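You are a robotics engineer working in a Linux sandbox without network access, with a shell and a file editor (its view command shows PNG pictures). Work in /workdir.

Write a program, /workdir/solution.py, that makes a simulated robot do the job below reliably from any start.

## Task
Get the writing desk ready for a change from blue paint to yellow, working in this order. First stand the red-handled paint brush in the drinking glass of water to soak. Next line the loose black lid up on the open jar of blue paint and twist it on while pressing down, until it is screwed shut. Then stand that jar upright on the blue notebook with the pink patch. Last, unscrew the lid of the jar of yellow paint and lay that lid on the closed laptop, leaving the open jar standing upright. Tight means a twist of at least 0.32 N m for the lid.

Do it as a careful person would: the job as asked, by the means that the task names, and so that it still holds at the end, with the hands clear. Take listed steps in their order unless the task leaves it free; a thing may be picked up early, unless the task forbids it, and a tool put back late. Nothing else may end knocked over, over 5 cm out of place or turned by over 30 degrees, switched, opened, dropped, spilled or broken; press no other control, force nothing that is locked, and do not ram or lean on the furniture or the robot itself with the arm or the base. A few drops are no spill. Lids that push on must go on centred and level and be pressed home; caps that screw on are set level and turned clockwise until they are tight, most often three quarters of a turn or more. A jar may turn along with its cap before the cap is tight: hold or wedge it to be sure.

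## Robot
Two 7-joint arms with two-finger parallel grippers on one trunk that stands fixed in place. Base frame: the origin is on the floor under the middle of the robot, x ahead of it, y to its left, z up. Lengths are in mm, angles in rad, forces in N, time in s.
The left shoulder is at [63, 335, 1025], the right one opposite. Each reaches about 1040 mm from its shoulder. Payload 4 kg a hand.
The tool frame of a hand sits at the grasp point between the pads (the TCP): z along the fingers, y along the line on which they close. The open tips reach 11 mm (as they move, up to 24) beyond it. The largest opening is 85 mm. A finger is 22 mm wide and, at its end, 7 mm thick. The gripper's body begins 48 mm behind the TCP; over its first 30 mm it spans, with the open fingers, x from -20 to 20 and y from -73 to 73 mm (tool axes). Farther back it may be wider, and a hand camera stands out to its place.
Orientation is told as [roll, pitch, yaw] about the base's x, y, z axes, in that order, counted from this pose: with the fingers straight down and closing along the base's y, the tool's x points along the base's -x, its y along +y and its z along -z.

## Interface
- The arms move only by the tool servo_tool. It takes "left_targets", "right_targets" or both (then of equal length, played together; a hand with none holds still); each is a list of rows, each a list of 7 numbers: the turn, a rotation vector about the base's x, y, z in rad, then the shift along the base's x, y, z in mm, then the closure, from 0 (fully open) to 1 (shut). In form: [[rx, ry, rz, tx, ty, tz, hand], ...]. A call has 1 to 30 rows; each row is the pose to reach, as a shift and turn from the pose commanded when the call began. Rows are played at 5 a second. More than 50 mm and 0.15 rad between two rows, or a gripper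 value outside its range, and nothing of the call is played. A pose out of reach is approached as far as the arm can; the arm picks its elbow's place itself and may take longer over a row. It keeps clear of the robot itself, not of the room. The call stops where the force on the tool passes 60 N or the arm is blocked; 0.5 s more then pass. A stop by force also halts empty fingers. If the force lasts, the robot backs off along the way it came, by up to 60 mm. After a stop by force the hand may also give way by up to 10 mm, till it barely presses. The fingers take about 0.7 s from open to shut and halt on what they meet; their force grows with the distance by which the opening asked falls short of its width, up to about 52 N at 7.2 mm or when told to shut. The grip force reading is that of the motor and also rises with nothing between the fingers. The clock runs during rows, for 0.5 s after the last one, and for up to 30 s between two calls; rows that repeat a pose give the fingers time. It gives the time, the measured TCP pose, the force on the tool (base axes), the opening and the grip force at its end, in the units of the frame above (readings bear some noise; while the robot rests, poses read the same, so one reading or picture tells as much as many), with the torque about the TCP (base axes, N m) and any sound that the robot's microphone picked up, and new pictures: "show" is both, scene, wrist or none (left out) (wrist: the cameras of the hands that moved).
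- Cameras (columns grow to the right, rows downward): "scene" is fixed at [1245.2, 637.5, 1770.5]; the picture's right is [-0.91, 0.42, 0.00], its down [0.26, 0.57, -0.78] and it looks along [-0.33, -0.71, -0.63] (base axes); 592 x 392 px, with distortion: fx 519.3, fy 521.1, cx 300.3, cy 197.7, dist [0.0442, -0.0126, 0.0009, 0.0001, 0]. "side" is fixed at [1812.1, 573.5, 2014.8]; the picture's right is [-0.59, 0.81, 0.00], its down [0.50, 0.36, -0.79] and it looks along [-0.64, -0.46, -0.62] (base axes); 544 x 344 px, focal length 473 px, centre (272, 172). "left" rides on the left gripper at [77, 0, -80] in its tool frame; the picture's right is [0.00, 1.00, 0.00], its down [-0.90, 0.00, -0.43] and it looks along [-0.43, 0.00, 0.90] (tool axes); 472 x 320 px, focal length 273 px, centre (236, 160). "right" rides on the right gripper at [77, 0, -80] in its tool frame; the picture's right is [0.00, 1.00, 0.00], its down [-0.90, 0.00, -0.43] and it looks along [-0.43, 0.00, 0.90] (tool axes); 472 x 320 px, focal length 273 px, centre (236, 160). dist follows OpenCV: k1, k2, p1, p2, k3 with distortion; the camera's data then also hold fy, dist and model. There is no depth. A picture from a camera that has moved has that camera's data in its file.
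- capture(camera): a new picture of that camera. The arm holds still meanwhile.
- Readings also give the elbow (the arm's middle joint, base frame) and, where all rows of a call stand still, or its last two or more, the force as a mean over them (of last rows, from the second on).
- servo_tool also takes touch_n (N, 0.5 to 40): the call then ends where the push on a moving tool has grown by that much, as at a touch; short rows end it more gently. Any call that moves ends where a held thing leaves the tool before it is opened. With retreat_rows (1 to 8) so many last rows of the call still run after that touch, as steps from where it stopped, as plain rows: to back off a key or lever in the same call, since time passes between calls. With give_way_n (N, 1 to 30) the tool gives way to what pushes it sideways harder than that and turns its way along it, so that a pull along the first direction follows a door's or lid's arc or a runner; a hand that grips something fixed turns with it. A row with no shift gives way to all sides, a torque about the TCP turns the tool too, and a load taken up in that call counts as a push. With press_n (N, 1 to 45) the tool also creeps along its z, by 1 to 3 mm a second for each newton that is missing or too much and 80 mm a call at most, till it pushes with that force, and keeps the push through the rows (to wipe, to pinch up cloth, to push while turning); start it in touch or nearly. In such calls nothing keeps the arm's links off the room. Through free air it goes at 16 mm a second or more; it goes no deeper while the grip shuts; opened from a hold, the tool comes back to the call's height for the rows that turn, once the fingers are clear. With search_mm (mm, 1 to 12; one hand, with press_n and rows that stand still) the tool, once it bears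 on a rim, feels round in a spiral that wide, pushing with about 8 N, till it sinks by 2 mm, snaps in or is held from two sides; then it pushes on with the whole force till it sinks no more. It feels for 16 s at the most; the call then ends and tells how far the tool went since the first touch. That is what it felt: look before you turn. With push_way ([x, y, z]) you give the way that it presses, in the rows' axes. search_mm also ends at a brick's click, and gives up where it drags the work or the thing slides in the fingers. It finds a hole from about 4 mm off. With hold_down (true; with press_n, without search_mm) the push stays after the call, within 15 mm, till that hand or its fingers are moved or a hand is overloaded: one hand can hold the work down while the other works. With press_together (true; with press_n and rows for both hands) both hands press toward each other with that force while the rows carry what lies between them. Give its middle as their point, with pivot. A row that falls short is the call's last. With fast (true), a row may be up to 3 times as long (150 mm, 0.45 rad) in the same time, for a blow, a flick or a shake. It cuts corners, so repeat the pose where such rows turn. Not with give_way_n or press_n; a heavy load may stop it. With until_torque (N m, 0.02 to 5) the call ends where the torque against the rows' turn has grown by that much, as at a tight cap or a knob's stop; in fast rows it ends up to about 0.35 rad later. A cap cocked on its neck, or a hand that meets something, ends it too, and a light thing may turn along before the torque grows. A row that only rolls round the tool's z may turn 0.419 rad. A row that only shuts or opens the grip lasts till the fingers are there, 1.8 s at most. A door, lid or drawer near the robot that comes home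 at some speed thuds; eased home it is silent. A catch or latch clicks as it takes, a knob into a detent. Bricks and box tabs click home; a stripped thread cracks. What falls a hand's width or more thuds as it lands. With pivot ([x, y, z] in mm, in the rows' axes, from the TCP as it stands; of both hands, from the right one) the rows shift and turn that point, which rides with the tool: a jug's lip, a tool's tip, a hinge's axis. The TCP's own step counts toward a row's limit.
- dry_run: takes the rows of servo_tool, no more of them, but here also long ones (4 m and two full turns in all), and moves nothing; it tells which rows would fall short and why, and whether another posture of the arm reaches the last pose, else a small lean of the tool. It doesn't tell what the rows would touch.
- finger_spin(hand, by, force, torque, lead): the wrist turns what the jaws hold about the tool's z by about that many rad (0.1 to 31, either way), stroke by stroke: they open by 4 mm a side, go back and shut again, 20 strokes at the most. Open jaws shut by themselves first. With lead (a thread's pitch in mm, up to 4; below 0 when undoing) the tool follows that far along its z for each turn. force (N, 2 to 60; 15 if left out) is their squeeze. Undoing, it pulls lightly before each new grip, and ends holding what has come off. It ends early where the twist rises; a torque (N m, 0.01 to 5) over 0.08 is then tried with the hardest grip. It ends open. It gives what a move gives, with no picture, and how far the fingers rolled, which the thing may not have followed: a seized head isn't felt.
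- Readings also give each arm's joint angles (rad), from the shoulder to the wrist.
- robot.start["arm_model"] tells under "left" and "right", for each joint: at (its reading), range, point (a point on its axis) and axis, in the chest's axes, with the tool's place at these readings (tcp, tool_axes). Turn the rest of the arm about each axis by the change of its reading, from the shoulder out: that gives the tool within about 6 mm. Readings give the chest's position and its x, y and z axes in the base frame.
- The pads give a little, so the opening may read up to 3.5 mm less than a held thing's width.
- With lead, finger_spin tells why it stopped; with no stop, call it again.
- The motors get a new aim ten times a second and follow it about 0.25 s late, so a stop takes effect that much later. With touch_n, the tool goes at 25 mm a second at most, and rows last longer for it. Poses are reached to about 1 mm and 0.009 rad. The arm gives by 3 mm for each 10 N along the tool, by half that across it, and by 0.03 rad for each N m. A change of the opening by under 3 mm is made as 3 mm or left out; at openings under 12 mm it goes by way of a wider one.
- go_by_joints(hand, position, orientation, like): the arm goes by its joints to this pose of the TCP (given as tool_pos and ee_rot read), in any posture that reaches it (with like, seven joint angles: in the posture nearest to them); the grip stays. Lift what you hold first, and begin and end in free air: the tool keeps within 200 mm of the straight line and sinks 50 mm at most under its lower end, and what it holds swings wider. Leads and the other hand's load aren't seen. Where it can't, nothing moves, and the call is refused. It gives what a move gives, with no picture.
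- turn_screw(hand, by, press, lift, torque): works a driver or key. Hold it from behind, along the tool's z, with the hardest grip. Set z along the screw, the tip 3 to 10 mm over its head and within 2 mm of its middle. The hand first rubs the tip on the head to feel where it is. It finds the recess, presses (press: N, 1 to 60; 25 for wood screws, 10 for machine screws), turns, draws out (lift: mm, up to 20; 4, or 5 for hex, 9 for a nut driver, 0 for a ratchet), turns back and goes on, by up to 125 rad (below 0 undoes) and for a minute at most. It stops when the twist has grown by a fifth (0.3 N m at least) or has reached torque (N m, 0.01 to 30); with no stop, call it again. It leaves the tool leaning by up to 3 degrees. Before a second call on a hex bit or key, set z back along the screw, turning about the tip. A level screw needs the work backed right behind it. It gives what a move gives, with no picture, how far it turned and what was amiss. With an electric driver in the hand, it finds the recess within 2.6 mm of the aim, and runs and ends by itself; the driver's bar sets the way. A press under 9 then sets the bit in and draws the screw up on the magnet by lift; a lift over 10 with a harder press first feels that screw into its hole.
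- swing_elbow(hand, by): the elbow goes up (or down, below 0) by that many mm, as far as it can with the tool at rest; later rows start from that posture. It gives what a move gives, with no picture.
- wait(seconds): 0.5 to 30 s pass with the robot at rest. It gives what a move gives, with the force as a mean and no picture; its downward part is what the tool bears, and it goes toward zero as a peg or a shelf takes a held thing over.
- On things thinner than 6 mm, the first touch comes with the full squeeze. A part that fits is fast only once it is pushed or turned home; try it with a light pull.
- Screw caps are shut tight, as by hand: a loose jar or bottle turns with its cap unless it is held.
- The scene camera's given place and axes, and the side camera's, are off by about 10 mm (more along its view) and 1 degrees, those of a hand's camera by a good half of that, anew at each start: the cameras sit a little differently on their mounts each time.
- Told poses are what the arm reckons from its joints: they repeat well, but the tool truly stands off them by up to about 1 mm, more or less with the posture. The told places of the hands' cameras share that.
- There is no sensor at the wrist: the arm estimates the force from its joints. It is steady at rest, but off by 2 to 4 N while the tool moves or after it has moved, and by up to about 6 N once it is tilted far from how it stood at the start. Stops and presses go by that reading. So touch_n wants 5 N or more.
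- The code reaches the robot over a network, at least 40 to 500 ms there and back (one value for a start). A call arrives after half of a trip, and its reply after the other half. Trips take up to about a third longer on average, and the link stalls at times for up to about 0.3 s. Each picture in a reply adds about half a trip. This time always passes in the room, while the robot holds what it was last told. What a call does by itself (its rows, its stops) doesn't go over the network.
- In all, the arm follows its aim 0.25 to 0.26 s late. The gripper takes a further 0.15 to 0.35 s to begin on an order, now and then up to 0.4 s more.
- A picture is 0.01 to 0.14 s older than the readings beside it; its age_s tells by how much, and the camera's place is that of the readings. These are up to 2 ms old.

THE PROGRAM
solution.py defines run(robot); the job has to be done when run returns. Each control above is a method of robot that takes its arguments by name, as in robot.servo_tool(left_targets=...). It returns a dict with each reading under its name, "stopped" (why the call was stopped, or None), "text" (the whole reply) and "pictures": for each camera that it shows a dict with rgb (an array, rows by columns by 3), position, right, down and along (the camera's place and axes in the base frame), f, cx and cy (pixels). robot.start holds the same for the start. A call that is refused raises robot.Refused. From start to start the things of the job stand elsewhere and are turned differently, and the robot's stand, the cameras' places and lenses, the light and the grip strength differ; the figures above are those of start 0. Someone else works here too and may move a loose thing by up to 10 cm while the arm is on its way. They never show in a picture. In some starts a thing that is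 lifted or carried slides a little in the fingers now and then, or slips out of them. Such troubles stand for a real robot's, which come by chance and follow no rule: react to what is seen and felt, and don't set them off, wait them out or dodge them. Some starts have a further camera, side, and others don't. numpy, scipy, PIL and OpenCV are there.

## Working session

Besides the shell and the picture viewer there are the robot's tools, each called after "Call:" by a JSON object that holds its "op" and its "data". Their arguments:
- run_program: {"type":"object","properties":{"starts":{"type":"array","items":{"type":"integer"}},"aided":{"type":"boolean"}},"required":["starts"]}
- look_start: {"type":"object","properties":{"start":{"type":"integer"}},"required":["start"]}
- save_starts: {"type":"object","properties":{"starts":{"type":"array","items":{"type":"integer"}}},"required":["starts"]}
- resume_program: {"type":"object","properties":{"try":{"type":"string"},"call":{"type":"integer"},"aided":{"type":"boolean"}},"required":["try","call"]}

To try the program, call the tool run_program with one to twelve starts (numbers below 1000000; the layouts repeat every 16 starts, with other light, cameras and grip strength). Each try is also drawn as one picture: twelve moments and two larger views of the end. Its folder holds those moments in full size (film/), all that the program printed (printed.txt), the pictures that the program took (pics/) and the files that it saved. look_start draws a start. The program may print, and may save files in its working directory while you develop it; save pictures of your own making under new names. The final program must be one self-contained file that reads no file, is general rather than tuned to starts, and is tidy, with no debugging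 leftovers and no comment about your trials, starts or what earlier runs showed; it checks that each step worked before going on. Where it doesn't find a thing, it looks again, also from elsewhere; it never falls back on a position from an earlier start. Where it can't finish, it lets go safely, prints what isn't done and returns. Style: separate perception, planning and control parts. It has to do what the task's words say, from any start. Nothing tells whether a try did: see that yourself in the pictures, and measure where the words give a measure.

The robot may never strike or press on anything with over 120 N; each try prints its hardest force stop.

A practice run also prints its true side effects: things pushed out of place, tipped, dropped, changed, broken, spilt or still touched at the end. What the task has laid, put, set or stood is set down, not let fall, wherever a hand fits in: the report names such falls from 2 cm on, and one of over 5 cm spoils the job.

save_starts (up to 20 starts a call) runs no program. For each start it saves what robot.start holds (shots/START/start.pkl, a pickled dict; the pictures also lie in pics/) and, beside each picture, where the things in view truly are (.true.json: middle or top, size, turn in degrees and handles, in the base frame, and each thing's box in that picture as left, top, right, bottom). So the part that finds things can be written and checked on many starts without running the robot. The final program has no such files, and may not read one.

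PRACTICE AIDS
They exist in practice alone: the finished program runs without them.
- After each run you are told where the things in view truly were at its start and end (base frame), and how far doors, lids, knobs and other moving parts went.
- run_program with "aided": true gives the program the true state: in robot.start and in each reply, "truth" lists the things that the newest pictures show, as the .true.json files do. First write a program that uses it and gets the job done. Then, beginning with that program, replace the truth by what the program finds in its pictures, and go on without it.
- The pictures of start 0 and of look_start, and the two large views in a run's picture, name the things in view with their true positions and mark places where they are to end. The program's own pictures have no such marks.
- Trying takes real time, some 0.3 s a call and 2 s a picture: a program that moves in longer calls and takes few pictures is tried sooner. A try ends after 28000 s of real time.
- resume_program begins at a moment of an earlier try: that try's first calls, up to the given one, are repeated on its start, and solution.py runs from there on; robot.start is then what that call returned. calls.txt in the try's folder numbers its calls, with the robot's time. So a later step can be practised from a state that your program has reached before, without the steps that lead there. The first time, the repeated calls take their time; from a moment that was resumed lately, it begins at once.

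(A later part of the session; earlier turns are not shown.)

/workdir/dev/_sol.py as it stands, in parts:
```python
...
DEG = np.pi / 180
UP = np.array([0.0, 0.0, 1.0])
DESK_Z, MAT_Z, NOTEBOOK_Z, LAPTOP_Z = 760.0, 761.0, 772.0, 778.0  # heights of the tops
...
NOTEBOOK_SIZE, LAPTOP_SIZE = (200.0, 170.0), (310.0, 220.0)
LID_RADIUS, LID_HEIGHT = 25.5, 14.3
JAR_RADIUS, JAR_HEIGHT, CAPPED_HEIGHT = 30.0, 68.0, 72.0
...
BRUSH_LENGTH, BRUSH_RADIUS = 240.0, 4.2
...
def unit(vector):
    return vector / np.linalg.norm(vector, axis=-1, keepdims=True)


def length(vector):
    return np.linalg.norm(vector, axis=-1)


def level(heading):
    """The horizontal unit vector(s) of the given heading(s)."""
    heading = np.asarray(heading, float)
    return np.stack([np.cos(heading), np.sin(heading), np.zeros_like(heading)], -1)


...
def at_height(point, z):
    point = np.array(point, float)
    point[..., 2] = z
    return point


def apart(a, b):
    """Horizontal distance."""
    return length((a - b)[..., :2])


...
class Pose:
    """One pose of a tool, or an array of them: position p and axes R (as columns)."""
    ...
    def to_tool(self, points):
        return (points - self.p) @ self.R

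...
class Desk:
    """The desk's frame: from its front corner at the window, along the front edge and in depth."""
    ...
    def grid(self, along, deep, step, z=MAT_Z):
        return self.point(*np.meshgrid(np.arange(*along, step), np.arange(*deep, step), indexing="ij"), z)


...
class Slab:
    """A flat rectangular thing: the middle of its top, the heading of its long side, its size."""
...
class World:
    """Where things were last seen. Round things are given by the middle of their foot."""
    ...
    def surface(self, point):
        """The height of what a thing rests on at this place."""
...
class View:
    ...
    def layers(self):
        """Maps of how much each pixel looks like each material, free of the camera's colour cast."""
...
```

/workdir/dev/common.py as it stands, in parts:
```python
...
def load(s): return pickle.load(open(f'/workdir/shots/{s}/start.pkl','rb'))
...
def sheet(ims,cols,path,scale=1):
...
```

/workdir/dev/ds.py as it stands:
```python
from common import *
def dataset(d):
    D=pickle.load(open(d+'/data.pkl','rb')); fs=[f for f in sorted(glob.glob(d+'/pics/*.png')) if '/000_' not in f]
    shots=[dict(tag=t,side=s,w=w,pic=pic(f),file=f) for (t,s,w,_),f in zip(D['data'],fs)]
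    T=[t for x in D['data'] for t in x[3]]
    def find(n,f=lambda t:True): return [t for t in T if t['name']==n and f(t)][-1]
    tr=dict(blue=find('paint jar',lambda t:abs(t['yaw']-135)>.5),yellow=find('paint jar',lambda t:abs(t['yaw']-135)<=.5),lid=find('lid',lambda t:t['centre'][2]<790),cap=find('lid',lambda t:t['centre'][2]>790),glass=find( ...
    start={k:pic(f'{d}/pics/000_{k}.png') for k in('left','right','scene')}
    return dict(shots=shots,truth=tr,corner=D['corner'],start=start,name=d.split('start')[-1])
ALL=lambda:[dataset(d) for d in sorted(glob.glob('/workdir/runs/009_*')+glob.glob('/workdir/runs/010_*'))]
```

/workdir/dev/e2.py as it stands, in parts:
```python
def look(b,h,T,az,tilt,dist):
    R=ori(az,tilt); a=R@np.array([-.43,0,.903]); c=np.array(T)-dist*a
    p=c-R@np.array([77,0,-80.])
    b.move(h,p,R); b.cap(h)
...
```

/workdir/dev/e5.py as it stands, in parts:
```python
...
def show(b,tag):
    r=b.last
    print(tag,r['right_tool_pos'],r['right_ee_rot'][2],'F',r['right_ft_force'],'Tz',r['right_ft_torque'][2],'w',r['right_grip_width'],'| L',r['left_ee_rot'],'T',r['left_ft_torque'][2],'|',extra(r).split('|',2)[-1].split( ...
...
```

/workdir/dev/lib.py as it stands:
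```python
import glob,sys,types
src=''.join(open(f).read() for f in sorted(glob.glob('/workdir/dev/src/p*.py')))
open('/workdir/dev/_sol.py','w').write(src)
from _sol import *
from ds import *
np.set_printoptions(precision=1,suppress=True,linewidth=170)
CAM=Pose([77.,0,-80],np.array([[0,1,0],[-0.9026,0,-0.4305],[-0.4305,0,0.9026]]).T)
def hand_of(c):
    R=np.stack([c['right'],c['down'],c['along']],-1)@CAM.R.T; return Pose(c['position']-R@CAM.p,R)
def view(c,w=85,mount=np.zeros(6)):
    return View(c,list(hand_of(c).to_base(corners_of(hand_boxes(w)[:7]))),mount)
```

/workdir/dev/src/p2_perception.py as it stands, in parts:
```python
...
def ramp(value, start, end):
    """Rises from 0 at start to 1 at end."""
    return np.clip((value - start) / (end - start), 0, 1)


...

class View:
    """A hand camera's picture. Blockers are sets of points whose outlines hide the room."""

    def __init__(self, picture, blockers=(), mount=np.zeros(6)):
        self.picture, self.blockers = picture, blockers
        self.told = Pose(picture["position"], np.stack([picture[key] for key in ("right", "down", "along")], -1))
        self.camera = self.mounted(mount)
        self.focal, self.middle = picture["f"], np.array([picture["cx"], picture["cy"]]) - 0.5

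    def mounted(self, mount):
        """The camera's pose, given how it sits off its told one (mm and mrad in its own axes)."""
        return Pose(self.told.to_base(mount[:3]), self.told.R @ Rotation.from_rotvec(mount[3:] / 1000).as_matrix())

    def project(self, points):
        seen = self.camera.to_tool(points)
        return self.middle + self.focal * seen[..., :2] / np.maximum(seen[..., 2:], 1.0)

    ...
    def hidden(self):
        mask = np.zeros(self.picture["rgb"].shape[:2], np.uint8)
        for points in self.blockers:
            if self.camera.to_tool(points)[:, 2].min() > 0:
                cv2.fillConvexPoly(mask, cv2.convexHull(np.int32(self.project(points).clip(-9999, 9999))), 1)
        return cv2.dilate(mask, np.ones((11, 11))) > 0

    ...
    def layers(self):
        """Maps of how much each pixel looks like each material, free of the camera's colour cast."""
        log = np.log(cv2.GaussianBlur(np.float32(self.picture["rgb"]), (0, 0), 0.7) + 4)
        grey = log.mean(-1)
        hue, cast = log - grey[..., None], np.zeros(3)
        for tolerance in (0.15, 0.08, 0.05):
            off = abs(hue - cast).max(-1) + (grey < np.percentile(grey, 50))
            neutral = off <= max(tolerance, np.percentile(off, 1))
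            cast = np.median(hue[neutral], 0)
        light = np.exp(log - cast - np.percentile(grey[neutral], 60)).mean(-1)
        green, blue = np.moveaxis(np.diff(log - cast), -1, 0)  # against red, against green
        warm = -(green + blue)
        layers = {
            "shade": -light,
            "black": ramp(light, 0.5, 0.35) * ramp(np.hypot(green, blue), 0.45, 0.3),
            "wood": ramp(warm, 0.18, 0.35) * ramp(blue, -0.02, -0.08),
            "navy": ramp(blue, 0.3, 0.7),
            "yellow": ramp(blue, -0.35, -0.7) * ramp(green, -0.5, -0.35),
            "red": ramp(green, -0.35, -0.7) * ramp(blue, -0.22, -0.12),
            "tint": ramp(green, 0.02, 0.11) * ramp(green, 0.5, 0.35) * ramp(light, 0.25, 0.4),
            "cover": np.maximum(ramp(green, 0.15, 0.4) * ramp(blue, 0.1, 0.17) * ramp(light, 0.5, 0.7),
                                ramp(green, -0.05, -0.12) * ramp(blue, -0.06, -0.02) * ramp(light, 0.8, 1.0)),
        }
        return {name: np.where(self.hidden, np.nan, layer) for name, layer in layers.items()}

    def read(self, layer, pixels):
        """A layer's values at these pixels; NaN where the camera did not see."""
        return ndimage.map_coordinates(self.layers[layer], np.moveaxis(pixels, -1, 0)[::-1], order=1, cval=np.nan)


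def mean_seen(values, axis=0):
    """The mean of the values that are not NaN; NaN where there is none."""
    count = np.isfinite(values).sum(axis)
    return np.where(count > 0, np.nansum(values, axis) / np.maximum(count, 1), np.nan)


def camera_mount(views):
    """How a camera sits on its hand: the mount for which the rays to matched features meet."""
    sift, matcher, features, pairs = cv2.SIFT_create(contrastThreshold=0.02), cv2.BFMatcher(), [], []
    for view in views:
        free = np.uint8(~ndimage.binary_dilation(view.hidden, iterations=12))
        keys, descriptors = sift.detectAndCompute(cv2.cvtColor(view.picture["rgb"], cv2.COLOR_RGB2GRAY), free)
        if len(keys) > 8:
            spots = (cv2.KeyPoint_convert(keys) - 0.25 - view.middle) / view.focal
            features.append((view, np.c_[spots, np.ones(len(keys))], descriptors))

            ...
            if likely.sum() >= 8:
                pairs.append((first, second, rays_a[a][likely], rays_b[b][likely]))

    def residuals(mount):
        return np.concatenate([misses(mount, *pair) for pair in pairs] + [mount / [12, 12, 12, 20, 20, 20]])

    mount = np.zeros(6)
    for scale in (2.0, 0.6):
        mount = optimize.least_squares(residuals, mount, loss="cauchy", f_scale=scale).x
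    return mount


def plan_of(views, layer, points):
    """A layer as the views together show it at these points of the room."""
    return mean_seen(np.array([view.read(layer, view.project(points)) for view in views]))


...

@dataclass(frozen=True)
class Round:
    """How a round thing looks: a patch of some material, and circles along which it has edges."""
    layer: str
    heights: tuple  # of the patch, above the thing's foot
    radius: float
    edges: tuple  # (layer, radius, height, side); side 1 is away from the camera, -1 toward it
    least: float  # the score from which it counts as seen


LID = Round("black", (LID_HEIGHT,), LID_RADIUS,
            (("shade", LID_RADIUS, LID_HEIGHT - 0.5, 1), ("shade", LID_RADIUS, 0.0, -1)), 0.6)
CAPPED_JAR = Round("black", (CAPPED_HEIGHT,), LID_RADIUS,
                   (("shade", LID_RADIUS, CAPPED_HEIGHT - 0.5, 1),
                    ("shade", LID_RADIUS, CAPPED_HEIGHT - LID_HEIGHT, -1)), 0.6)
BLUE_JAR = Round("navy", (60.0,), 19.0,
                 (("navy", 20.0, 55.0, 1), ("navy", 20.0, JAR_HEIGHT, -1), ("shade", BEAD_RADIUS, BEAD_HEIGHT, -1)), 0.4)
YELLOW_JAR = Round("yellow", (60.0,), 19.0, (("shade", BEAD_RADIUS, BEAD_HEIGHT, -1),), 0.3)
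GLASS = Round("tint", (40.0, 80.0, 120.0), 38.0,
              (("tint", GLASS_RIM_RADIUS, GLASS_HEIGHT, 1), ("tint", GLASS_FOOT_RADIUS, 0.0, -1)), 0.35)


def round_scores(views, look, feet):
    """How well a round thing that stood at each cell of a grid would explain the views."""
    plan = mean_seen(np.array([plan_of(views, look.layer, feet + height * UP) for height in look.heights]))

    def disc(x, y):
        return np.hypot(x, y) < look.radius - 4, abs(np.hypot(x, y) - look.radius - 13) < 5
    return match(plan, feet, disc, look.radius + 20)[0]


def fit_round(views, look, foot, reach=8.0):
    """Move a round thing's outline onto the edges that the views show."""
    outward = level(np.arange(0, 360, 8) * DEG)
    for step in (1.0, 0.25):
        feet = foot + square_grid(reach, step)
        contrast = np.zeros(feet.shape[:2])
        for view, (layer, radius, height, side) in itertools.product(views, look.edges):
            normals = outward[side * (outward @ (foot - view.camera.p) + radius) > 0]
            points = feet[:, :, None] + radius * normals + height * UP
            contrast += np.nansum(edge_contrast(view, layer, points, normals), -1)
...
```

View /workdir/view/a.png

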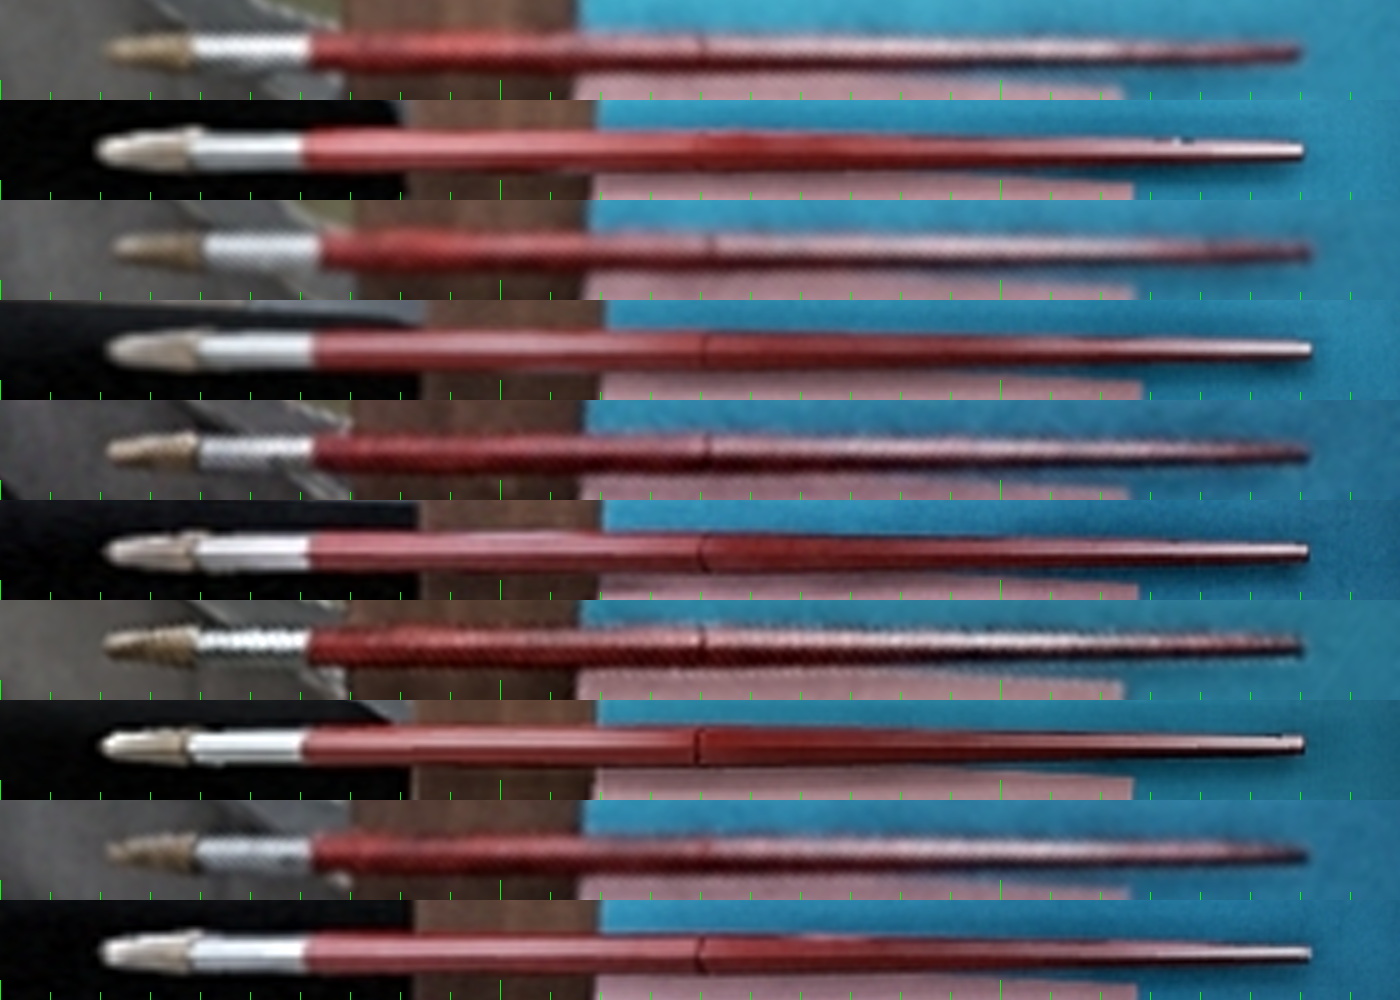

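```bash
cd /workdir/dev; python3 - <<'E'
s=open('src/p2_perception.py').read()
i=s.index('def plan_of(')
s=s[:i]+'''@dataclass(frozen=True)
class Edge:
    """Points of an outline in a thing's own frame, with more of a layer inside than outside."""
    layer: str
    points: np.ndarray
    outward: np.ndarray
    side: int = 0  # 1: counts only where it faces away from the camera, -1: toward it


def circle(layer, radius, height, side):
    outward = level(np.arange(0, 360, 8) * DEG)
    return Edge(layer, radius * outward + height * UP, outward, side)


def polygon(layer, corners, height, side=0, count=20):
    """The sides through these corners, which run counterclockwise round the thing."""
    corners = np.c_[corners, np.full(len(corners), height)]
    runs = np.diff(corners, axis=0)
    points = corners[:-1] + np.linspace(0.08, 0.92, count)[:, None, None] * runs
    return Edge(layer, points.reshape(-1, 3), np.tile(unit(np.cross(runs, UP)), (count, 1)), side)


@dataclass(frozen=True)
class Look:
    """How a thing shows in pictures: a patch of some material for finding, edges for measuring."""
    layer: str
    heights: tuple  # of the patch, above the thing's foot
    pattern: callable  # tells which offsets (x, y) lie on the patch and which beside it
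    reach: float  # of the pattern
    edges: tuple
    least: float  # the score from which the thing counts as seen
    headings: tuple = (0.0,)  # the ways it can be turned


def round_look(layer, heights, radius, edges, least):
    def disc(x, y):
        return np.hypot(x, y) < radius - 4, abs(np.hypot(x, y) - radius - 13) < 5
    return Look(layer, heights, disc, radius + 20, edges, least)


def slab_look(layer, size, height, near_height):
    def rectangle(x, y):
        inset = np.minimum(size[0] / 2 - abs(x), size[1] / 2 - abs(y))
        return inset > 3, abs(inset + 14) < 9
    corners = np.array([(1, 1), (-1, 1), (-1, -1), (1, -1), (1, 1)]) * size / 2
    edges = polygon(layer, corners, height, 1), polygon(layer, corners, near_height, -1)
    return Look(layer, (height,), rectangle, np.hypot(*size) / 2 + 30, edges, 0.45, np.arange(0, 180, 3) * DEG)


def desk_pattern(x, y):
    """From the desk's corner, x in depth: bare wood, notebook and tray have colour; floor and mat have none."""
    front, end = (y > 0) & (y < 600), (x > 0) & (x < 420)
    return (front & (x > 0) & (x < 36) | end & (y > 0) & (y < 220),
            front & (abs(x + 35) < 32) | end & (abs(y + 35) < 32) | (abs(x - 120) < 70) & (abs(y - 400) < 140))


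def brush_pattern(x, y):
    """From the brush's middle, x toward the end of the tapering handle."""
    half_width = np.interp(x, (0, 120), (BRUSH_RADIUS, 0.5))
    flanks = (abs(x - 20) < 100) & (abs(abs(y) - 10) < 3)
    return (x > FERRULE) & (x < 120) & (abs(y) < half_width), flanks | (x < FERRULE) & (x > -120) & (abs(y) < 9)


FERRULE = -78.0  # where the red handle begins, from the brush's middle
DESK = Look("colour", (0.0,), desk_pattern, 620, (polygon("wood", [(230, 0), (0, 0), (0, 620)], 0.0, count=40),),
            0.45, np.arange(-90, 1, 3) * DEG)
NOTEBOOK = slab_look("cover", NOTEBOOK_SIZE, NOTEBOOK_Z - MAT_Z, NOTEBOOK_Z - MAT_Z)
LAPTOP = slab_look("black", LAPTOP_SIZE, LAPTOP_Z - MAT_Z, 0.0)
BRUSH = Look("red", (BRUSH_RADIUS,), brush_pattern, 125,
             (polygon("red", [(110, 2), (0, 4.2), (FERRULE, 3), (FERRULE, -3), (0, -4.2), (110, -2)], BRUSH_RADIUS),),
             0.2, np.arange(0, 360, 2) * DEG)
LID = round_look("black", (LID_HEIGHT,), LID_RADIUS, (circle("shade", 25.3, 12, 1), circle("shade", 25.3, 0, -1)), 0.6)
CAPPED_JAR = round_look("black", (CAPPED_HEIGHT,), LID_RADIUS,
                        (circle("shade", 25.3, 70, 1), circle("shade", 25, 52, -1)), 0.55)
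BLUE_JAR = round_look("navy", (55.0,), 19,
                      (circle("navy", 22.5, 44, 1), circle("navy", 21, 66, -1), circle("shade", 25, 52, -1)), 0.35)
YELLOW_JAR = round_look("yellow", (55.0,), 19, (circle("shade", 25, 52, -1),), 0.3)
GLASS = round_look("tint", (40.0, 80.0, 120.0), 38, (circle("tint", 41.5, 124, 1), circle("tint", 32, 1, -1)), 0.3)


def square_grid(reach, step):
    """Horizontal offsets round zero."""
    steps = np.arange(-reach, reach + step / 2, step)
    return np.stack(np.meshgrid(steps, steps, [0.0], indexing="ij"), -1)[:, :, 0]


def peak(score):
    return np.unravel_index(np.argmax(score), score.shape)


def pattern_scores(views, look, feet, headings):
    """How well a thing would explain the views, for each heading and each cell of a grid."""
    plan = mean_seen(np.array([view.read(look.layer, view.project(feet + height * UP))
                               for view in views for height in look.heights]))
    step_i, step_j = (at_height(step - feet[0, 0], 0) for step in (feet[1, 0], feet[0, 1]))
    cells = np.arange(-int(look.reach / length(step_i)), int(look.reach / length(step_i)) + 1)
    offsets = cells[:, None, None] * step_i + cells[None, :, None] * step_j
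    images = np.float32(np.nan_to_num(plan)), np.float32(np.isfinite(plan))

    def mean_over(region):
        kernel = np.float32(region / region.sum())
        total, seen = (cv2.filter2D(image, -1, kernel, borderType=cv2.BORDER_CONSTANT) for image in images)
        return total / np.maximum(seen, 0.7)

    regions = (look.pattern(offsets @ level(heading), offsets @ level(heading + np.pi / 2)) for heading in headings)
    return np.array([mean_over(on) - mean_over(beside) for on, beside in regions])


def edge_contrast(view, edge, feet, heading):
    """The step of a layer across an outline, summed, with the thing at each cell of a grid."""
    turn = Rotation.from_rotvec(heading * UP)
    points, outward, middle = turn.apply(edge.points), turn.apply(edge.outward), feet.mean((0, 1))
    counts = edge.side * np.sum(outward * (middle + points - view.camera.p), -1) >= 0
    points, outward = points[counts], outward[counts]
    origin = view.project(middle + points)
    along = unit(view.project(middle + points + np.cross(UP, outward)) - origin + 1e-9)
    across = view.project(middle + points + outward) - origin
    across = unit(across - np.sum(across * along, -1, keepdims=True) * along + 1e-9)
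    pixels = view.project(feet[:, :, None] + points)
    return np.nansum(view.read(edge.layer, pixels - across) - view.read(edge.layer, pixels + across), -1)


def snap(views, look, foot, heading, reach):
    """Move and turn a thing's outline onto the edges that the views show."""
    turns = np.arange(-4, 5) * 0.6 * DEG if len(look.headings) > 1 else np.zeros(1)
    for _ in range(2):
        feet = foot + square_grid(reach, reach / 7)
        contrast = np.array([sum(edge_contrast(view, edge, feet, heading + turn) for view in views for edge in look.edges)
                             for turn in turns])
        best = peak(contrast)
        foot, heading, reach, turns = feet[best[1:]], heading + turns[best[0]], reach / 4, turns / 4
    return foot, heading


def find(views, look, feet, allowed=True, headings=None):
    """Foot and heading of a thing that stands at an allowed cell of a grid; None if it is not seen."""
    headings = look.headings if headings is None else headings
    scores = pattern_scores(views, look, feet, headings) * allowed
    best = peak(scores)
    if scores[best] < look.least:
        return None
    return snap(views, look, feet[best[1:]], headings[best[0]], 2 * apart(feet[0, 0], feet[0, 1]) + 1)


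def find_near(views, look, foot, heading=0.0, radius=12.0):
    """As find, for a thing that should still be about where it was."""
    feet = foot + square_grid(look.reach + radius, 2.0)
    headings = heading + np.arange(-8, 9, 2) * DEG if len(look.headings) > 1 else None
    return find(views, look, feet, apart(feet, foot) < radius, headings)


def find_desk(views):
    found = find(views, DESK, [600.0, -250.0, DESK_Z] + square_grid(640, 8))
    return found and Desk(*found)
'''
s=s.replace('''            "wood": ramp''','''            "colour": ramp(np.hypot(green, blue), 0.1, 0.22) * ramp(light, 0.15, 0.3),
            "wood": ramp''').replace('ramp(green, -0.35, -0.7) * ramp(blue, -0.22, -0.12)','ramp(green, -0.05, -0.8) * ramp(blue, -0.22, -0.1)')
open('src/p2_perception.py','w').write(s)
E
cat > t3.py <<'E'
from lib import *
import time
A=ALL(); X={}
def sc(S,look,feet,p):
    s=pattern_scores(S,look,feet,look.headings).max(0); return f'{s.max():.2f}/{s[apart(feet,p)>(45 if look.reach<100 else 120)].max():.2f}'
for D in A:
    t=time.time(); T=D['truth']; C=lambda k:np.array(T[k]['centre'])
    R=[s for s in D['shots'] if s['side']=='right']
    raw=[view(D['start']['right'])]+[view(s['pic'],s['w']) for s in R[:6]]
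    d0=find_desk([view(D['start']['left'])]+raw[:2]); t1=time.time()
    m=camera_mount(raw); X[D['name']]=m; V=[view(s['pic'],s['w'],m) for s in R]; S=V[1:6]; t2=time.time()
    desk=find_desk(V[:6]); W=World(desk); t3=time.time()
    G=desk.grid((-60,1000),(-90,440),4)
    nb=find(S,NOTEBOOK,G); lap=find(S,LAPTOP,G); t4=time.time()
    W.notebook=Slab(at_height(nb[0],772),nb[1],NOTEBOOK_SIZE); W.laptop=Slab(at_height(lap[0],778),lap[1],LAPTOP_SIZE)
    f=lambda d:f'{(d.corner-D["corner"])[:2]} {d.inward/DEG:.1f}'
    g=lambda s,k:f'{(s[0]-C(k))[:2]} {(s[1]/DEG-T[k]["yaw"]+45)%90-45:.1f}'
    Gb=desk.grid((-120,500),(-150,440),2,772); br=find(S,BRUSH,Gb); b2=find_near([V[10]],BRUSH,*br); t5=time.time()
    print(D['name'],'desk',f(d0),f(desk),'nb',sc(S,NOTEBOOK,G,nb[0]),g(nb,'notebook'),'lap',sc(S,LAPTOP,G,lap[0]),g(lap,'laptop'),'br',sc(S,BRUSH,Gb,br[0]),g(br,'brush'),g(b2,'brush'),round(br[1]/DEG))
    feet=desk.grid((-20,1000),(-20,460),3); feet[...,2]=W.surface(feet); out=''
    for k,look,i in(('lid',LID,9),('cap',CAPPED_JAR,6),('blue',BLUE_JAR,7),('glass',GLASS,8)):
        p=find(S,look,feet)[0]; q=find_near([V[i]],look,p)[0]
        out+=f' {k} {sc(S,look,feet,p)} {(p-C(k))[:2]}{(q-C(k))[:2]}'
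    print('   ',out,np.diff([t,t1,t2,t3,t4,t5]))
pickle.dump(X,open('X.pkl','wb'))
E
python3 t3.py
```

```text
Traceback (most recent call last):
  File "/workdir/dev/t3.py", line 19, in <module>
    print(D['name'],'desk',f(d0),f(desk),'nb',sc(S,NOTEBOOK,G,nb[0]),g(nb,'notebook'),'lap',sc(S,LAPTOP,G,lap[0]),g(lap,'laptop'),'br',sc(S,BRUSH,Gb,br[0]),g(br,'brush'),g(b2,'brush'),round(br[1]/DEG))
                                                                                                                                                                          ~^^^^^^^^^^^^
  File "/workdir/dev/t3.py", line 17, in <lambda>
    g=lambda s,k:f'{(s[0]-C(k))[:2]} {(s[1]/DEG-T[k]["yaw"]+45)%90-45:.1f}'
                     ~^^^
TypeError: 'NoneType' object is not subscriptable
```

```bash
cd /workdir/dev; cat > t4.py <<'E'
from lib import *
A=ALL(); X=pickle.load(open('X.pkl','rb')); ims=[]
for D in A[:3]:
    R=[s for s in D['shots'] if s['side']=='right']
    for i in(1,10):
        v=view(R[i]['pic'],R[i]['w'],X[D['name']])
        p=v.layers['red']; ims.append(np.where(np.isnan(p)[...,None],v.picture['rgb']//2+[60,0,0],np.nan_to_num(p)[...,None]*255).astype(np.uint8))
    desk=Desk(D['corner'],-45*DEG); S=[view(s['pic'],s['w'],X[D['name']]) for s in R[1:6]]
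    print(find(S,BRUSH,desk.grid((-120,500),(-150,440),2,772)),D['truth']['brush']['centre'])
sheet(ims,2,'../view/a.png',1.2)
E
python3 t4.py
```

```text
(array([ 505.3, -497. ,  772. ]), np.float64(5.507386454668106)) [504.0, -497.0, 776.0]
(array([ 471.7, -533.1,  772. ]), np.float64(5.507386454668106)) [469.0, -532.0, 776.0]
(array([ 434.6, -497. ,  772. ]), np.float64(5.507386454668106)) [433.0, -497.0, 776.0]
```

View /workdir/view/a.png

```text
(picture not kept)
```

```bash
cd /workdir/dev
cat > t4.py <<'E'
from lib import *
np.set_printoptions(precision=2)
A=ALL(); X=pickle.load(open('X.pkl','rb'))
for D in A[:4]:
    R=[s for s in D['shots'] if s['side']=='right']; desk=Desk(D['corner'],-45*DEG); o=[]
    for s in R:
        v=view(s['pic'],s['w'],X[D['name']]); P=desk.grid((250,330),(120,170),3); uv=v.project(P)
        ok=np.isfinite(v.read('shade',uv))
        if ok.mean()>.5:
            c=np.median(v.picture['rgb'][uv[ok][:,1].astype(int),uv[ok][:,0].astype(int)],0); o.append(c.astype(int).tolist())
    print(D['name'],o)
    raw=[view(D['start']['right'])]+[view(s['pic'],s['w']) for s in R[:6]]
    print(find_desk([view(D['start']['left'])]+raw[:2]),find_desk([view(s['pic'],s['w'],X[D['name']]) for s in R[:6]]),D['corner'])
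    v=view(R[10]['pic'],R[10]['w'],X[D['name']]); foot=at_height(D['truth']['brush']['centre'],772)
    print(find_near([v],BRUSH,foot,-45*DEG), pattern_scores([v],BRUSH,foot+square_grid(137,2.),[-45*DEG]).max())
E
python3 t4.py
```

```text
9 [[147, 152, 157], [153, 159, 164], [151, 157, 161], [157, 162, 167], [153, 159, 164], [168, 174, 179]]
Desk(corner=array([ 412.04, -493.54,  760.  ]), inward=np.float64(-0.73565627971561)) Desk(corner=array([ 398.18, -485.75,  760.  ]), inward=np.float64(-0.73565627971561)) [ 395.69 -495.39    0.  ]
(array([ 503.71, -495.61,  772.  ]), np.float64(-0.7906341511534313)) 0.6997411
112 [[144, 150, 156], [149, 154, 161], [137, 142, 148], [152, 158, 164], [106, 118, 125], [154, 160, 166], [139, 144, 150]]
Desk(corner=array([663.79, 259.25, 760.  ]), inward=np.float64(-1.5393804002589986)) Desk(corner=array([ 348.36, -501.14,  760.  ]), inward=np.float64(-0.7853981633974484)) [ 360.69 -530.39    0.  ]
(array([ 471.43, -532.61,  772.  ]), np.float64(-0.8063421144213803)) 0.50143665
131 [[136, 138, 147], [129, 131, 139], [124, 126, 134], [128, 130, 140], [126, 128, 137], [130, 132, 141], [142, 143, 153]]
Desk(corner=array([ 236.86, -640.18,  760.  ]), inward=np.float64(0.044505895925855396)) Desk(corner=array([ 327.29, -480.68,  760.  ]), inward=np.float64(-0.7880161572754399)) [ 325.69 -495.39    0.  ]
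(array([ 434.18, -496.36,  772.  ]), np.float64(-0.7984881327874057)) 0.6904451
150 [[147, 152, 156], [123, 127, 131], [143, 148, 153], [137, 141, 146], [152, 157, 162], [148, 154, 158], [142, 147, 151], [128, 132, 136]]
Desk(corner=array([659.75, 263.  , 760.  ]), inward=np.float64(-1.5184364492350666)) Desk(corner=array([ 389.25, -546.39,  760.  ]), inward=np.float64(-0.740892267471593)) [ 360.69 -530.39    0.  ]
(array([ 467.64, -531.89,  772.  ]), np.float64(-0.7853981633974483)) 0.6947521
```

```bash
cd /workdir/dev; python3 - <<'E'
s=open('src/p2_perception.py').read()
a=s.index('class View:'); b=s.index('    def mounted(')
s=s[:a]+'''@dataclass(frozen=True)
class Calibration:
    mount: np.ndarray  # how a camera sits off its told pose: mm and mrad in its own axes
    white: np.ndarray  # the colour in which it shows light grey


class View:
    """A hand camera's picture. Blockers are sets of points whose outlines hide the room."""

    def __init__(self, picture, blockers=(), calibration=None):
        self.picture, self.blockers = picture, blockers
        self.calibration = calibration or Calibration(np.zeros(6), white_of([picture]))
        self.told = Pose(picture["position"], np.stack([picture[key] for key in ("right", "down", "along")], -1))
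        self.camera = self.mounted(self.calibration.mount)
        self.focal, self.middle = picture["f"], np.array([picture["cx"], picture["cy"]]) - 0.5

'''+s[b:]
s=s.replace('''        """The camera's pose, given how it sits off its told one (mm and mrad in its own axes)."""\n''','')
s=s.replace('if self.camera.to_tool(points)[:, 2].min() > 0:','if self.camera.to_tool(points)[:, 2].max() > 20:')
a=s.index('        log = np.log(cv2.Gauss'); b=s.index('        warm = -(')
s=s[:a]+'''        colour = smoothed(self.picture) / self.calibration.white
        light = colour.mean(-1)
        green, blue = np.moveaxis(np.diff(np.log(colour)), -1, 0)  # against red, against green
'''+s[b:]
s=s.replace('''@dataclass(frozen=True)
class Calibration''','''def smoothed(picture):
    return cv2.GaussianBlur(np.float32(picture["rgb"]), (0, 0), 0.7) + 4


def white_of(pictures):
    """The colour of the bright, nearly colourless parts of the pictures."""
    log = np.log(np.concatenate([smoothed(picture)[::3, ::3].reshape(-1, 3) for picture in pictures]))
    log = log[log.mean(1) >= np.median(log.mean(1))]
    grey, cast = log.mean(1), np.zeros(3)
    for tolerance in (0.15, 0.08, 0.05):
        off = abs(log - grey[:, None] - cast).max(1)
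        neutral = off <= max(tolerance, np.percentile(off, 1))
        cast = np.median(log[neutral] - grey[neutral, None], 0)
    return np.exp(cast + np.median(grey[neutral]))


@dataclass(frozen=True)
class Calibration''')
s=s.replace('''def camera_mount(views):
    """How a camera sits on its hand: the mount for which the rays to matched features meet."""''','''def calibrate(views):
    """A camera's calibration; its mount is the one for which the rays to matched features meet."""''')
s=s.replace('''f_scale=scale).x
    return mount''','''f_scale=scale).x
    return Calibration(mount, white_of([view.picture for view in views]))''')
open('src/p2_perception.py','w').write(s)
s=open('lib.py').read().replace('mount=np.zeros(6)','mount=None'); open('lib.py','w').write(s)
E
cat > t4.py <<'E'
from lib import *
A=ALL(); X={}; ims=[]
for D in A:
    R=[s for s in D['shots'] if s['side']=='right']
    X[D['name']]=calibrate([view(D['start']['right'])]+[view(s['pic'],s['w']) for s in R[:6]]); print(X[D['name']])
pickle.dump({k:(v.mount,v.white) for k,v in X.items()},open('X.pkl','wb'))
for D in A[1:4]:
    R=[s for s in D['shots'] if s['side']=='right']; desk=Desk(D['corner'],-45*DEG)
    for V in([view(D['start']['left']),view(D['start']['right']),view(R[0]['pic'])],[view(s['pic'],s['w'],X[D['name']]) for s in R[:6]]):
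        P=desk.grid((-250,1000),(-250,520),2,760); p=mean_seen(np.array([v.read('colour',v.project(P)) for v in V])).T[::-1]
        ims.append(np.where(np.isnan(p)[...,None],[60,0,0],np.nan_to_num(p)[...,None]*255).astype(np.uint8))
sheet(ims,2,'../view/a.png',1)
E
python3 t4.py
```

```text
Calibration(mount=array([-3.2,  5.7, -8.6, -2.8, -2.4,  5. ]), white=array([117.6, 121. , 123.7], dtype=float32))
Calibration(mount=array([-2.5,  0.1,  8.2,  0.7, -1.8, -1.7]), white=array([121.2, 122.3, 124.2], dtype=float32))
Calibration(mount=array([2.2, 4.7, 6.4, 8.1, 2.4, 5.5]), white=array([110.7, 110.6, 116.4], dtype=float32))
Calibration(mount=array([ 2.2,  3.5, -4.4, -5.1,  1.8, -3.2]), white=array([116.4, 119. , 119.8], dtype=float32))
Calibration(mount=array([ 8. ,  2.6, 10.7,  3.6, 19.2, -9.8]), white=array([106.6, 110.2, 116.7], dtype=float32))
Calibration(mount=array([3.9, 3.8, 4.2, 6.5, 2.9, 3.3]), white=array([132.9, 132.8, 134.4], dtype=float32))
Calibration(mount=array([ 6.8,  2.7, 12.5,  9.7,  6.1,  1.7]), white=array([119.8, 121.7, 128. ], dtype=float32))
Calibration(mount=array([ 6.2, -3.6, -6.6,  0.3, -2.5,  4.4]), white=array([161. , 158.1, 156.5], dtype=float32))
Calibration(mount=array([ -3.7,   0.4,  -0.3,   0. ,  -0.7, -10.4]), white=array([126.7, 126.8, 131.6], dtype=float32))
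```

View /workdir/view/a.png

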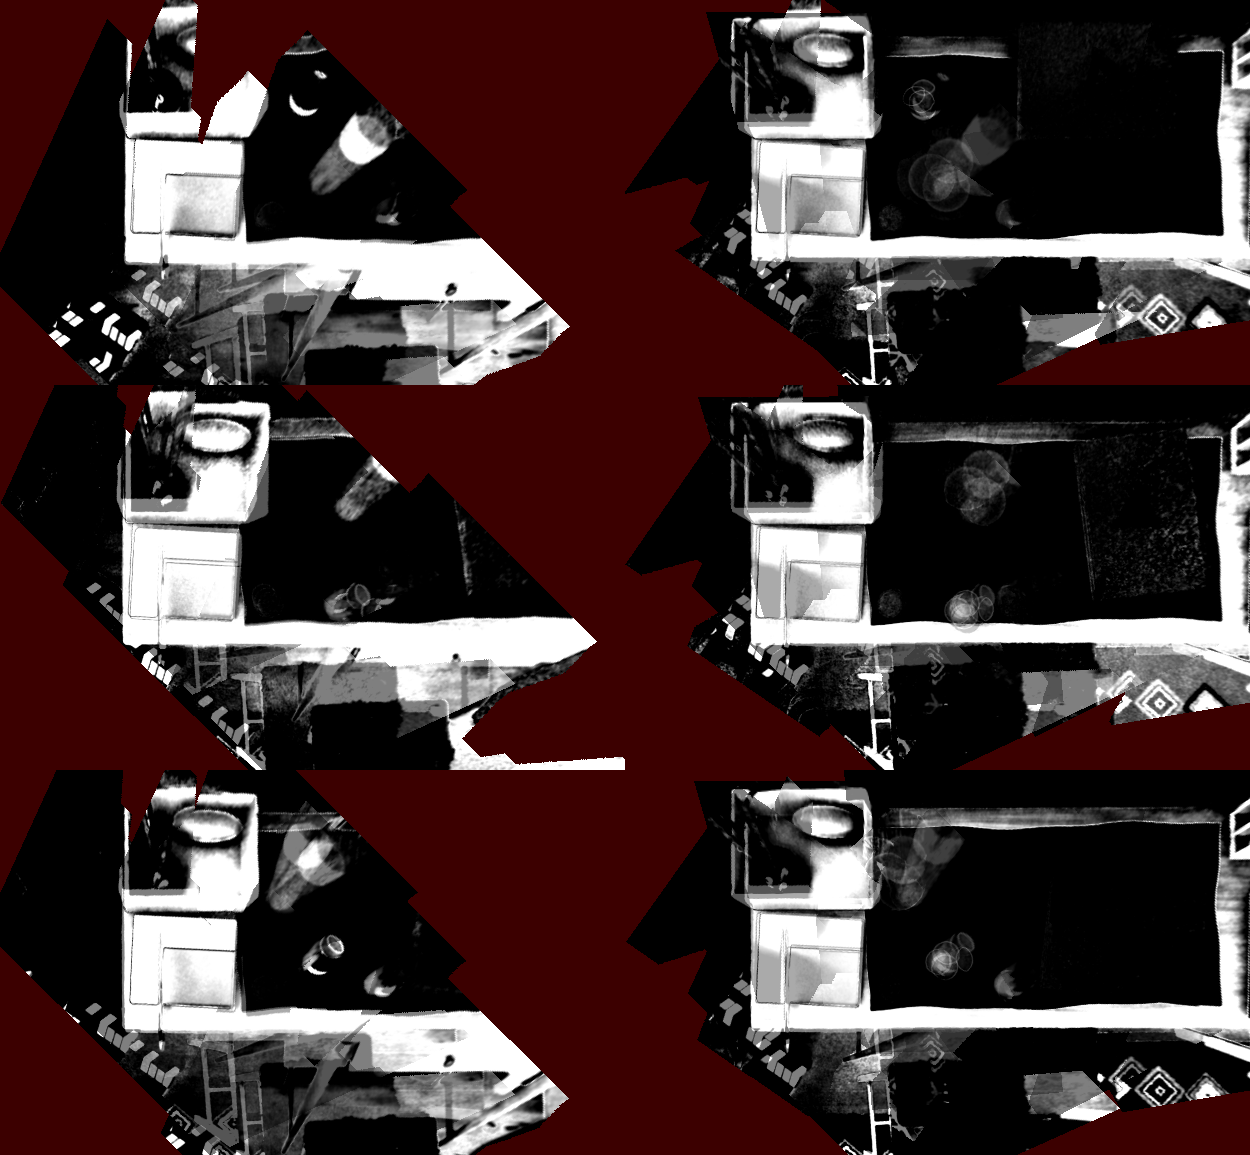

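```bash
cd /workdir/dev; python3 - <<'E'
s=open('src/p2_perception.py').read()
a=s.index('def desk_pattern'); b=s.index('def brush_pattern')
s=s[:a]+'''def desk_pattern(x, y):
    """From the desk's corner, x in depth: bare wood and notebook have colour, the mat and the room little."""
    return ((x > 0) & (x < 38) & (y > 0) & (y < 600) | (x > 0) & (x < 240) & (y > 0) & (y < 60),
            (abs(x - 170) < 170) & (abs(y + 30) < 28) | (abs(x - 80) < 34) & (abs(y - 420) < 170))


'''+s[b:]
s=s.replace('''(polygon("wood", [(230, 0), (0, 0), (0, 620)], 0.0, count=40),),
            0.45, np.arange(-90, 1, 3) * DEG)''','''(polygon("wood", [(0, 620), (0, 0), (230, 0)], 0.0, 1, 40),),
            0.5, np.arange(-72, -17, 3) * DEG)''')
s=s.replace('''    found = find(views, DESK, [600.0, -250.0, DESK_Z] + square_grid(640, 8))
''','''    corners = [600.0, -250.0, DESK_Z] + square_grid(600, 6)
    found = find(views, DESK, corners, apart(corners, np.array([350.0, -500.0, 0.0])) < 280)
''')
open('src/p2_perception.py','w').write(s)
s=open('t3.py').read().replace('camera_mount','calibrate').replace("pickle.dump(X,open('X.pkl','wb'))",''); open('t3.py','w').write(s)
E
python3 t3.py
```

```text
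9 desk [-4.8  6.8] -43.8 [ 2.6 -0.1] -45.3 nb 0.74/0.21 [1.1 1.2] -0.1 lap 0.83/0.44 [0.1 2. ] -0.4 br 0.55/0.41 [1.1 0.4] 0.7 [-0.5  1.4] -0.3 316
     lid 0.98/0.74 [0.5 0.4][0.2 0.4] cap 0.97/0.64 [ 0.8 -1. ][ 0.6 -0.3] blue 0.94/0.07 [ 0.  -0.2][ 0.5 -0.9] glass 0.72/0.14 [0.3 0. ][ 0.1 -0.2] [0.5 1.4 0.6 1.6 3.5]
112 desk [ 9.1 -9.1] -44.9 [ 4.8 -1.1] -45.1 nb 0.73/0.21 [ 3.1 -0. ] -0.1 lap 0.88/0.51 [ 4.2 -3. ] -1.3 br 0.53/0.43 [ 2.8 -1.1] 0.7 [1.6 0.5] -1.1 316
     lid 0.96/0.75 [ 2.3 -1.1][4.5 0.1] cap 0.97/0.67 [ 2.  -1.2][ 1.8 -0.5] blue 0.94/0.04 [ 2.6 -0.9][ 2.  -1.1] glass 0.70/0.16 [ 2.3 -0.7][ 2.7 -0.8] [0.5 1.  0.5 1.5 3.5]
131 desk [-2.6 -4.3] -45.0 [ 2.9 -0.6] -45.1 nb 0.75/0.21 [ 0.8 -0.1] -0.1 lap 0.83/0.52 [ 4.1 -3. ] -0.5 br 0.61/0.39 [ 1.3 -0.2] 0.7 [-0.  1.] -0.8 316
     lid 0.96/0.71 [ 1.2 -0.9][ 1.5 -0.8] cap 0.98/0.60 [ 1.1 -1.6][-0.2 -2. ] blue 0.97/0.12 [ 1.4 -0.7][ 1.5 -1.3] glass 0.61/0.22 [ 1.1 -1.6][ 0.2 -2.2] [0.4 1.  0.6 1.7 3.8]
150 desk [-2.5 -0.7] -44.9 [ 2.5 -0.7] -45.1 nb 0.75/0.22 [ 0.2 -0.1] -0.1 lap 0.88/0.39 [ 3.  -3.1] -1.0 br 0.59/0.40 [ 0.1 -0.4] 0.8 [-1.4 -0.1] 0.1 316
     lid 0.97/0.69 [-0.1 -0.9][2.2 0.1] cap 0.92/0.59 [ 0.  -1.6][-0.4 -1.5] blue 1.00/0.01 [ 0.5 -1.6][ 0.3 -1.4] glass 0.61/0.26 [-0.1  0.4][-0.7 -0.8] [0.5 0.7 0.6 1.5 3.3]
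167 desk [  6.8 -30.7] -45.9 [ 4.4 -0.2] -45.1 nb 0.74/0.21 [1.4 0. ] -0.1 lap 0.77/0.45 [ 2.5 -2.7] -0.4 br 0.58/0.39 [2.  0.4] 0.5 [-0.3  0.3] 0.1 316
     lid 0.96/0.73 [ 2.  -0.4][4.3 1.1] cap 0.98/0.71 [ 0.9 -1.1][ 0.5 -1. ] blue 0.97/0.08 [ 1.6 -0.5][ 1.8 -0.5] glass 0.69/0.17 [ 1.3 -0.6][ 1.4 -0.7] [0.4 0.8 0.6 1.6 3.4]
186 desk [-2.1 -6.2] -45.0 [ 1.6 -0.2] -45.1 nb 0.69/0.21 [-0.2  0.3] -0.1 lap 0.80/0.52 [ 1.8 -1.9] -0.4 br 0.59/0.41 [-0.5  0.2] 0.7 [-1.8  0.1] -0.2 316
     lid 0.97/0.74 [ 0.1 -0.5][ 0.4 -0.7] cap 0.97/0.65 [ 0.1 -0.6][-0.1 -0.9] blue 1.00/0.03 [ 0.3 -0.5][ 0.4 -1. ] glass 0.61/0.26 [-0.8  0.2][ 0.9 -0.6] [0.5 0.7 0.6 1.6 3.8]
204 desk [  8.1 -26.6] -44.4 [1.6 0.7] -45.3 nb 0.69/0.20 [-0.2  0.7] -0.3 lap 0.92/0.49 [ 1.5 -2.1] -0.7 br 0.65/0.42 [-0.8  0.7] 0.4 [-2.3  2.2] -0.4 315
     lid 0.97/0.74 [-0.5 -0. ][1.8 1.2] cap 0.97/0.64 [ 0.  -0.4][-0.2 -0.5] blue 0.97/0.09 [ 1.  -0.4][1.3 0.1] glass 0.61/0.27 [-0.7  0.6][-0.1  0.2] [0.5 0.8 0.6 1.7 4. ]
221 desk [ 7.7 -6.5] -44.8 [ 1.2 -0.6] -45.3 nb 0.67/0.19 [0.1 0.4] -0.1 lap 0.85/0.44 [-1.1  0.8] 0.3 br 0.56/0.42 [-0.1  0.3] 0.7 [-1.9  1.3] -0.4 316
     lid 0.97/0.67 [-0.1 -0.3][-0.8 -0.2] cap 0.96/0.70 [ 0.4 -0.7][-0.1 -0.1] blue 1.00/0.00 [ 0.6 -0.5][ 0.3 -0.2] glass 0.60/0.23 [-1.5 -0.6][-1.2 -0.4] [0.5 1.2 0.6 1.6 3.6]
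239 desk [ 16.6 -16.4] -44.9 [-0.2 -1.1] -45.1 nb 0.75/0.21 [-0.9 -0.6] 0.0 lap 0.87/0.48 [-1.6 -1.3] -0.2 br 0.61/0.43 [-2.6 -0.5] 0.2 [-3.4  1.1] -0.2 315
     lid 0.98/0.73 [-1.9 -1.6][ 0.4 -0.8] cap 0.97/0.72 [-1.8 -0.6][-1.2 -0.5] blue 0.98/0.02 [-0.8 -0.6][-1.  -0.5] glass 0.64/0.27 [-0.8 -2.1][-1.  -1.7] [0.5 0.8 0.6 1.6 3.9]
```

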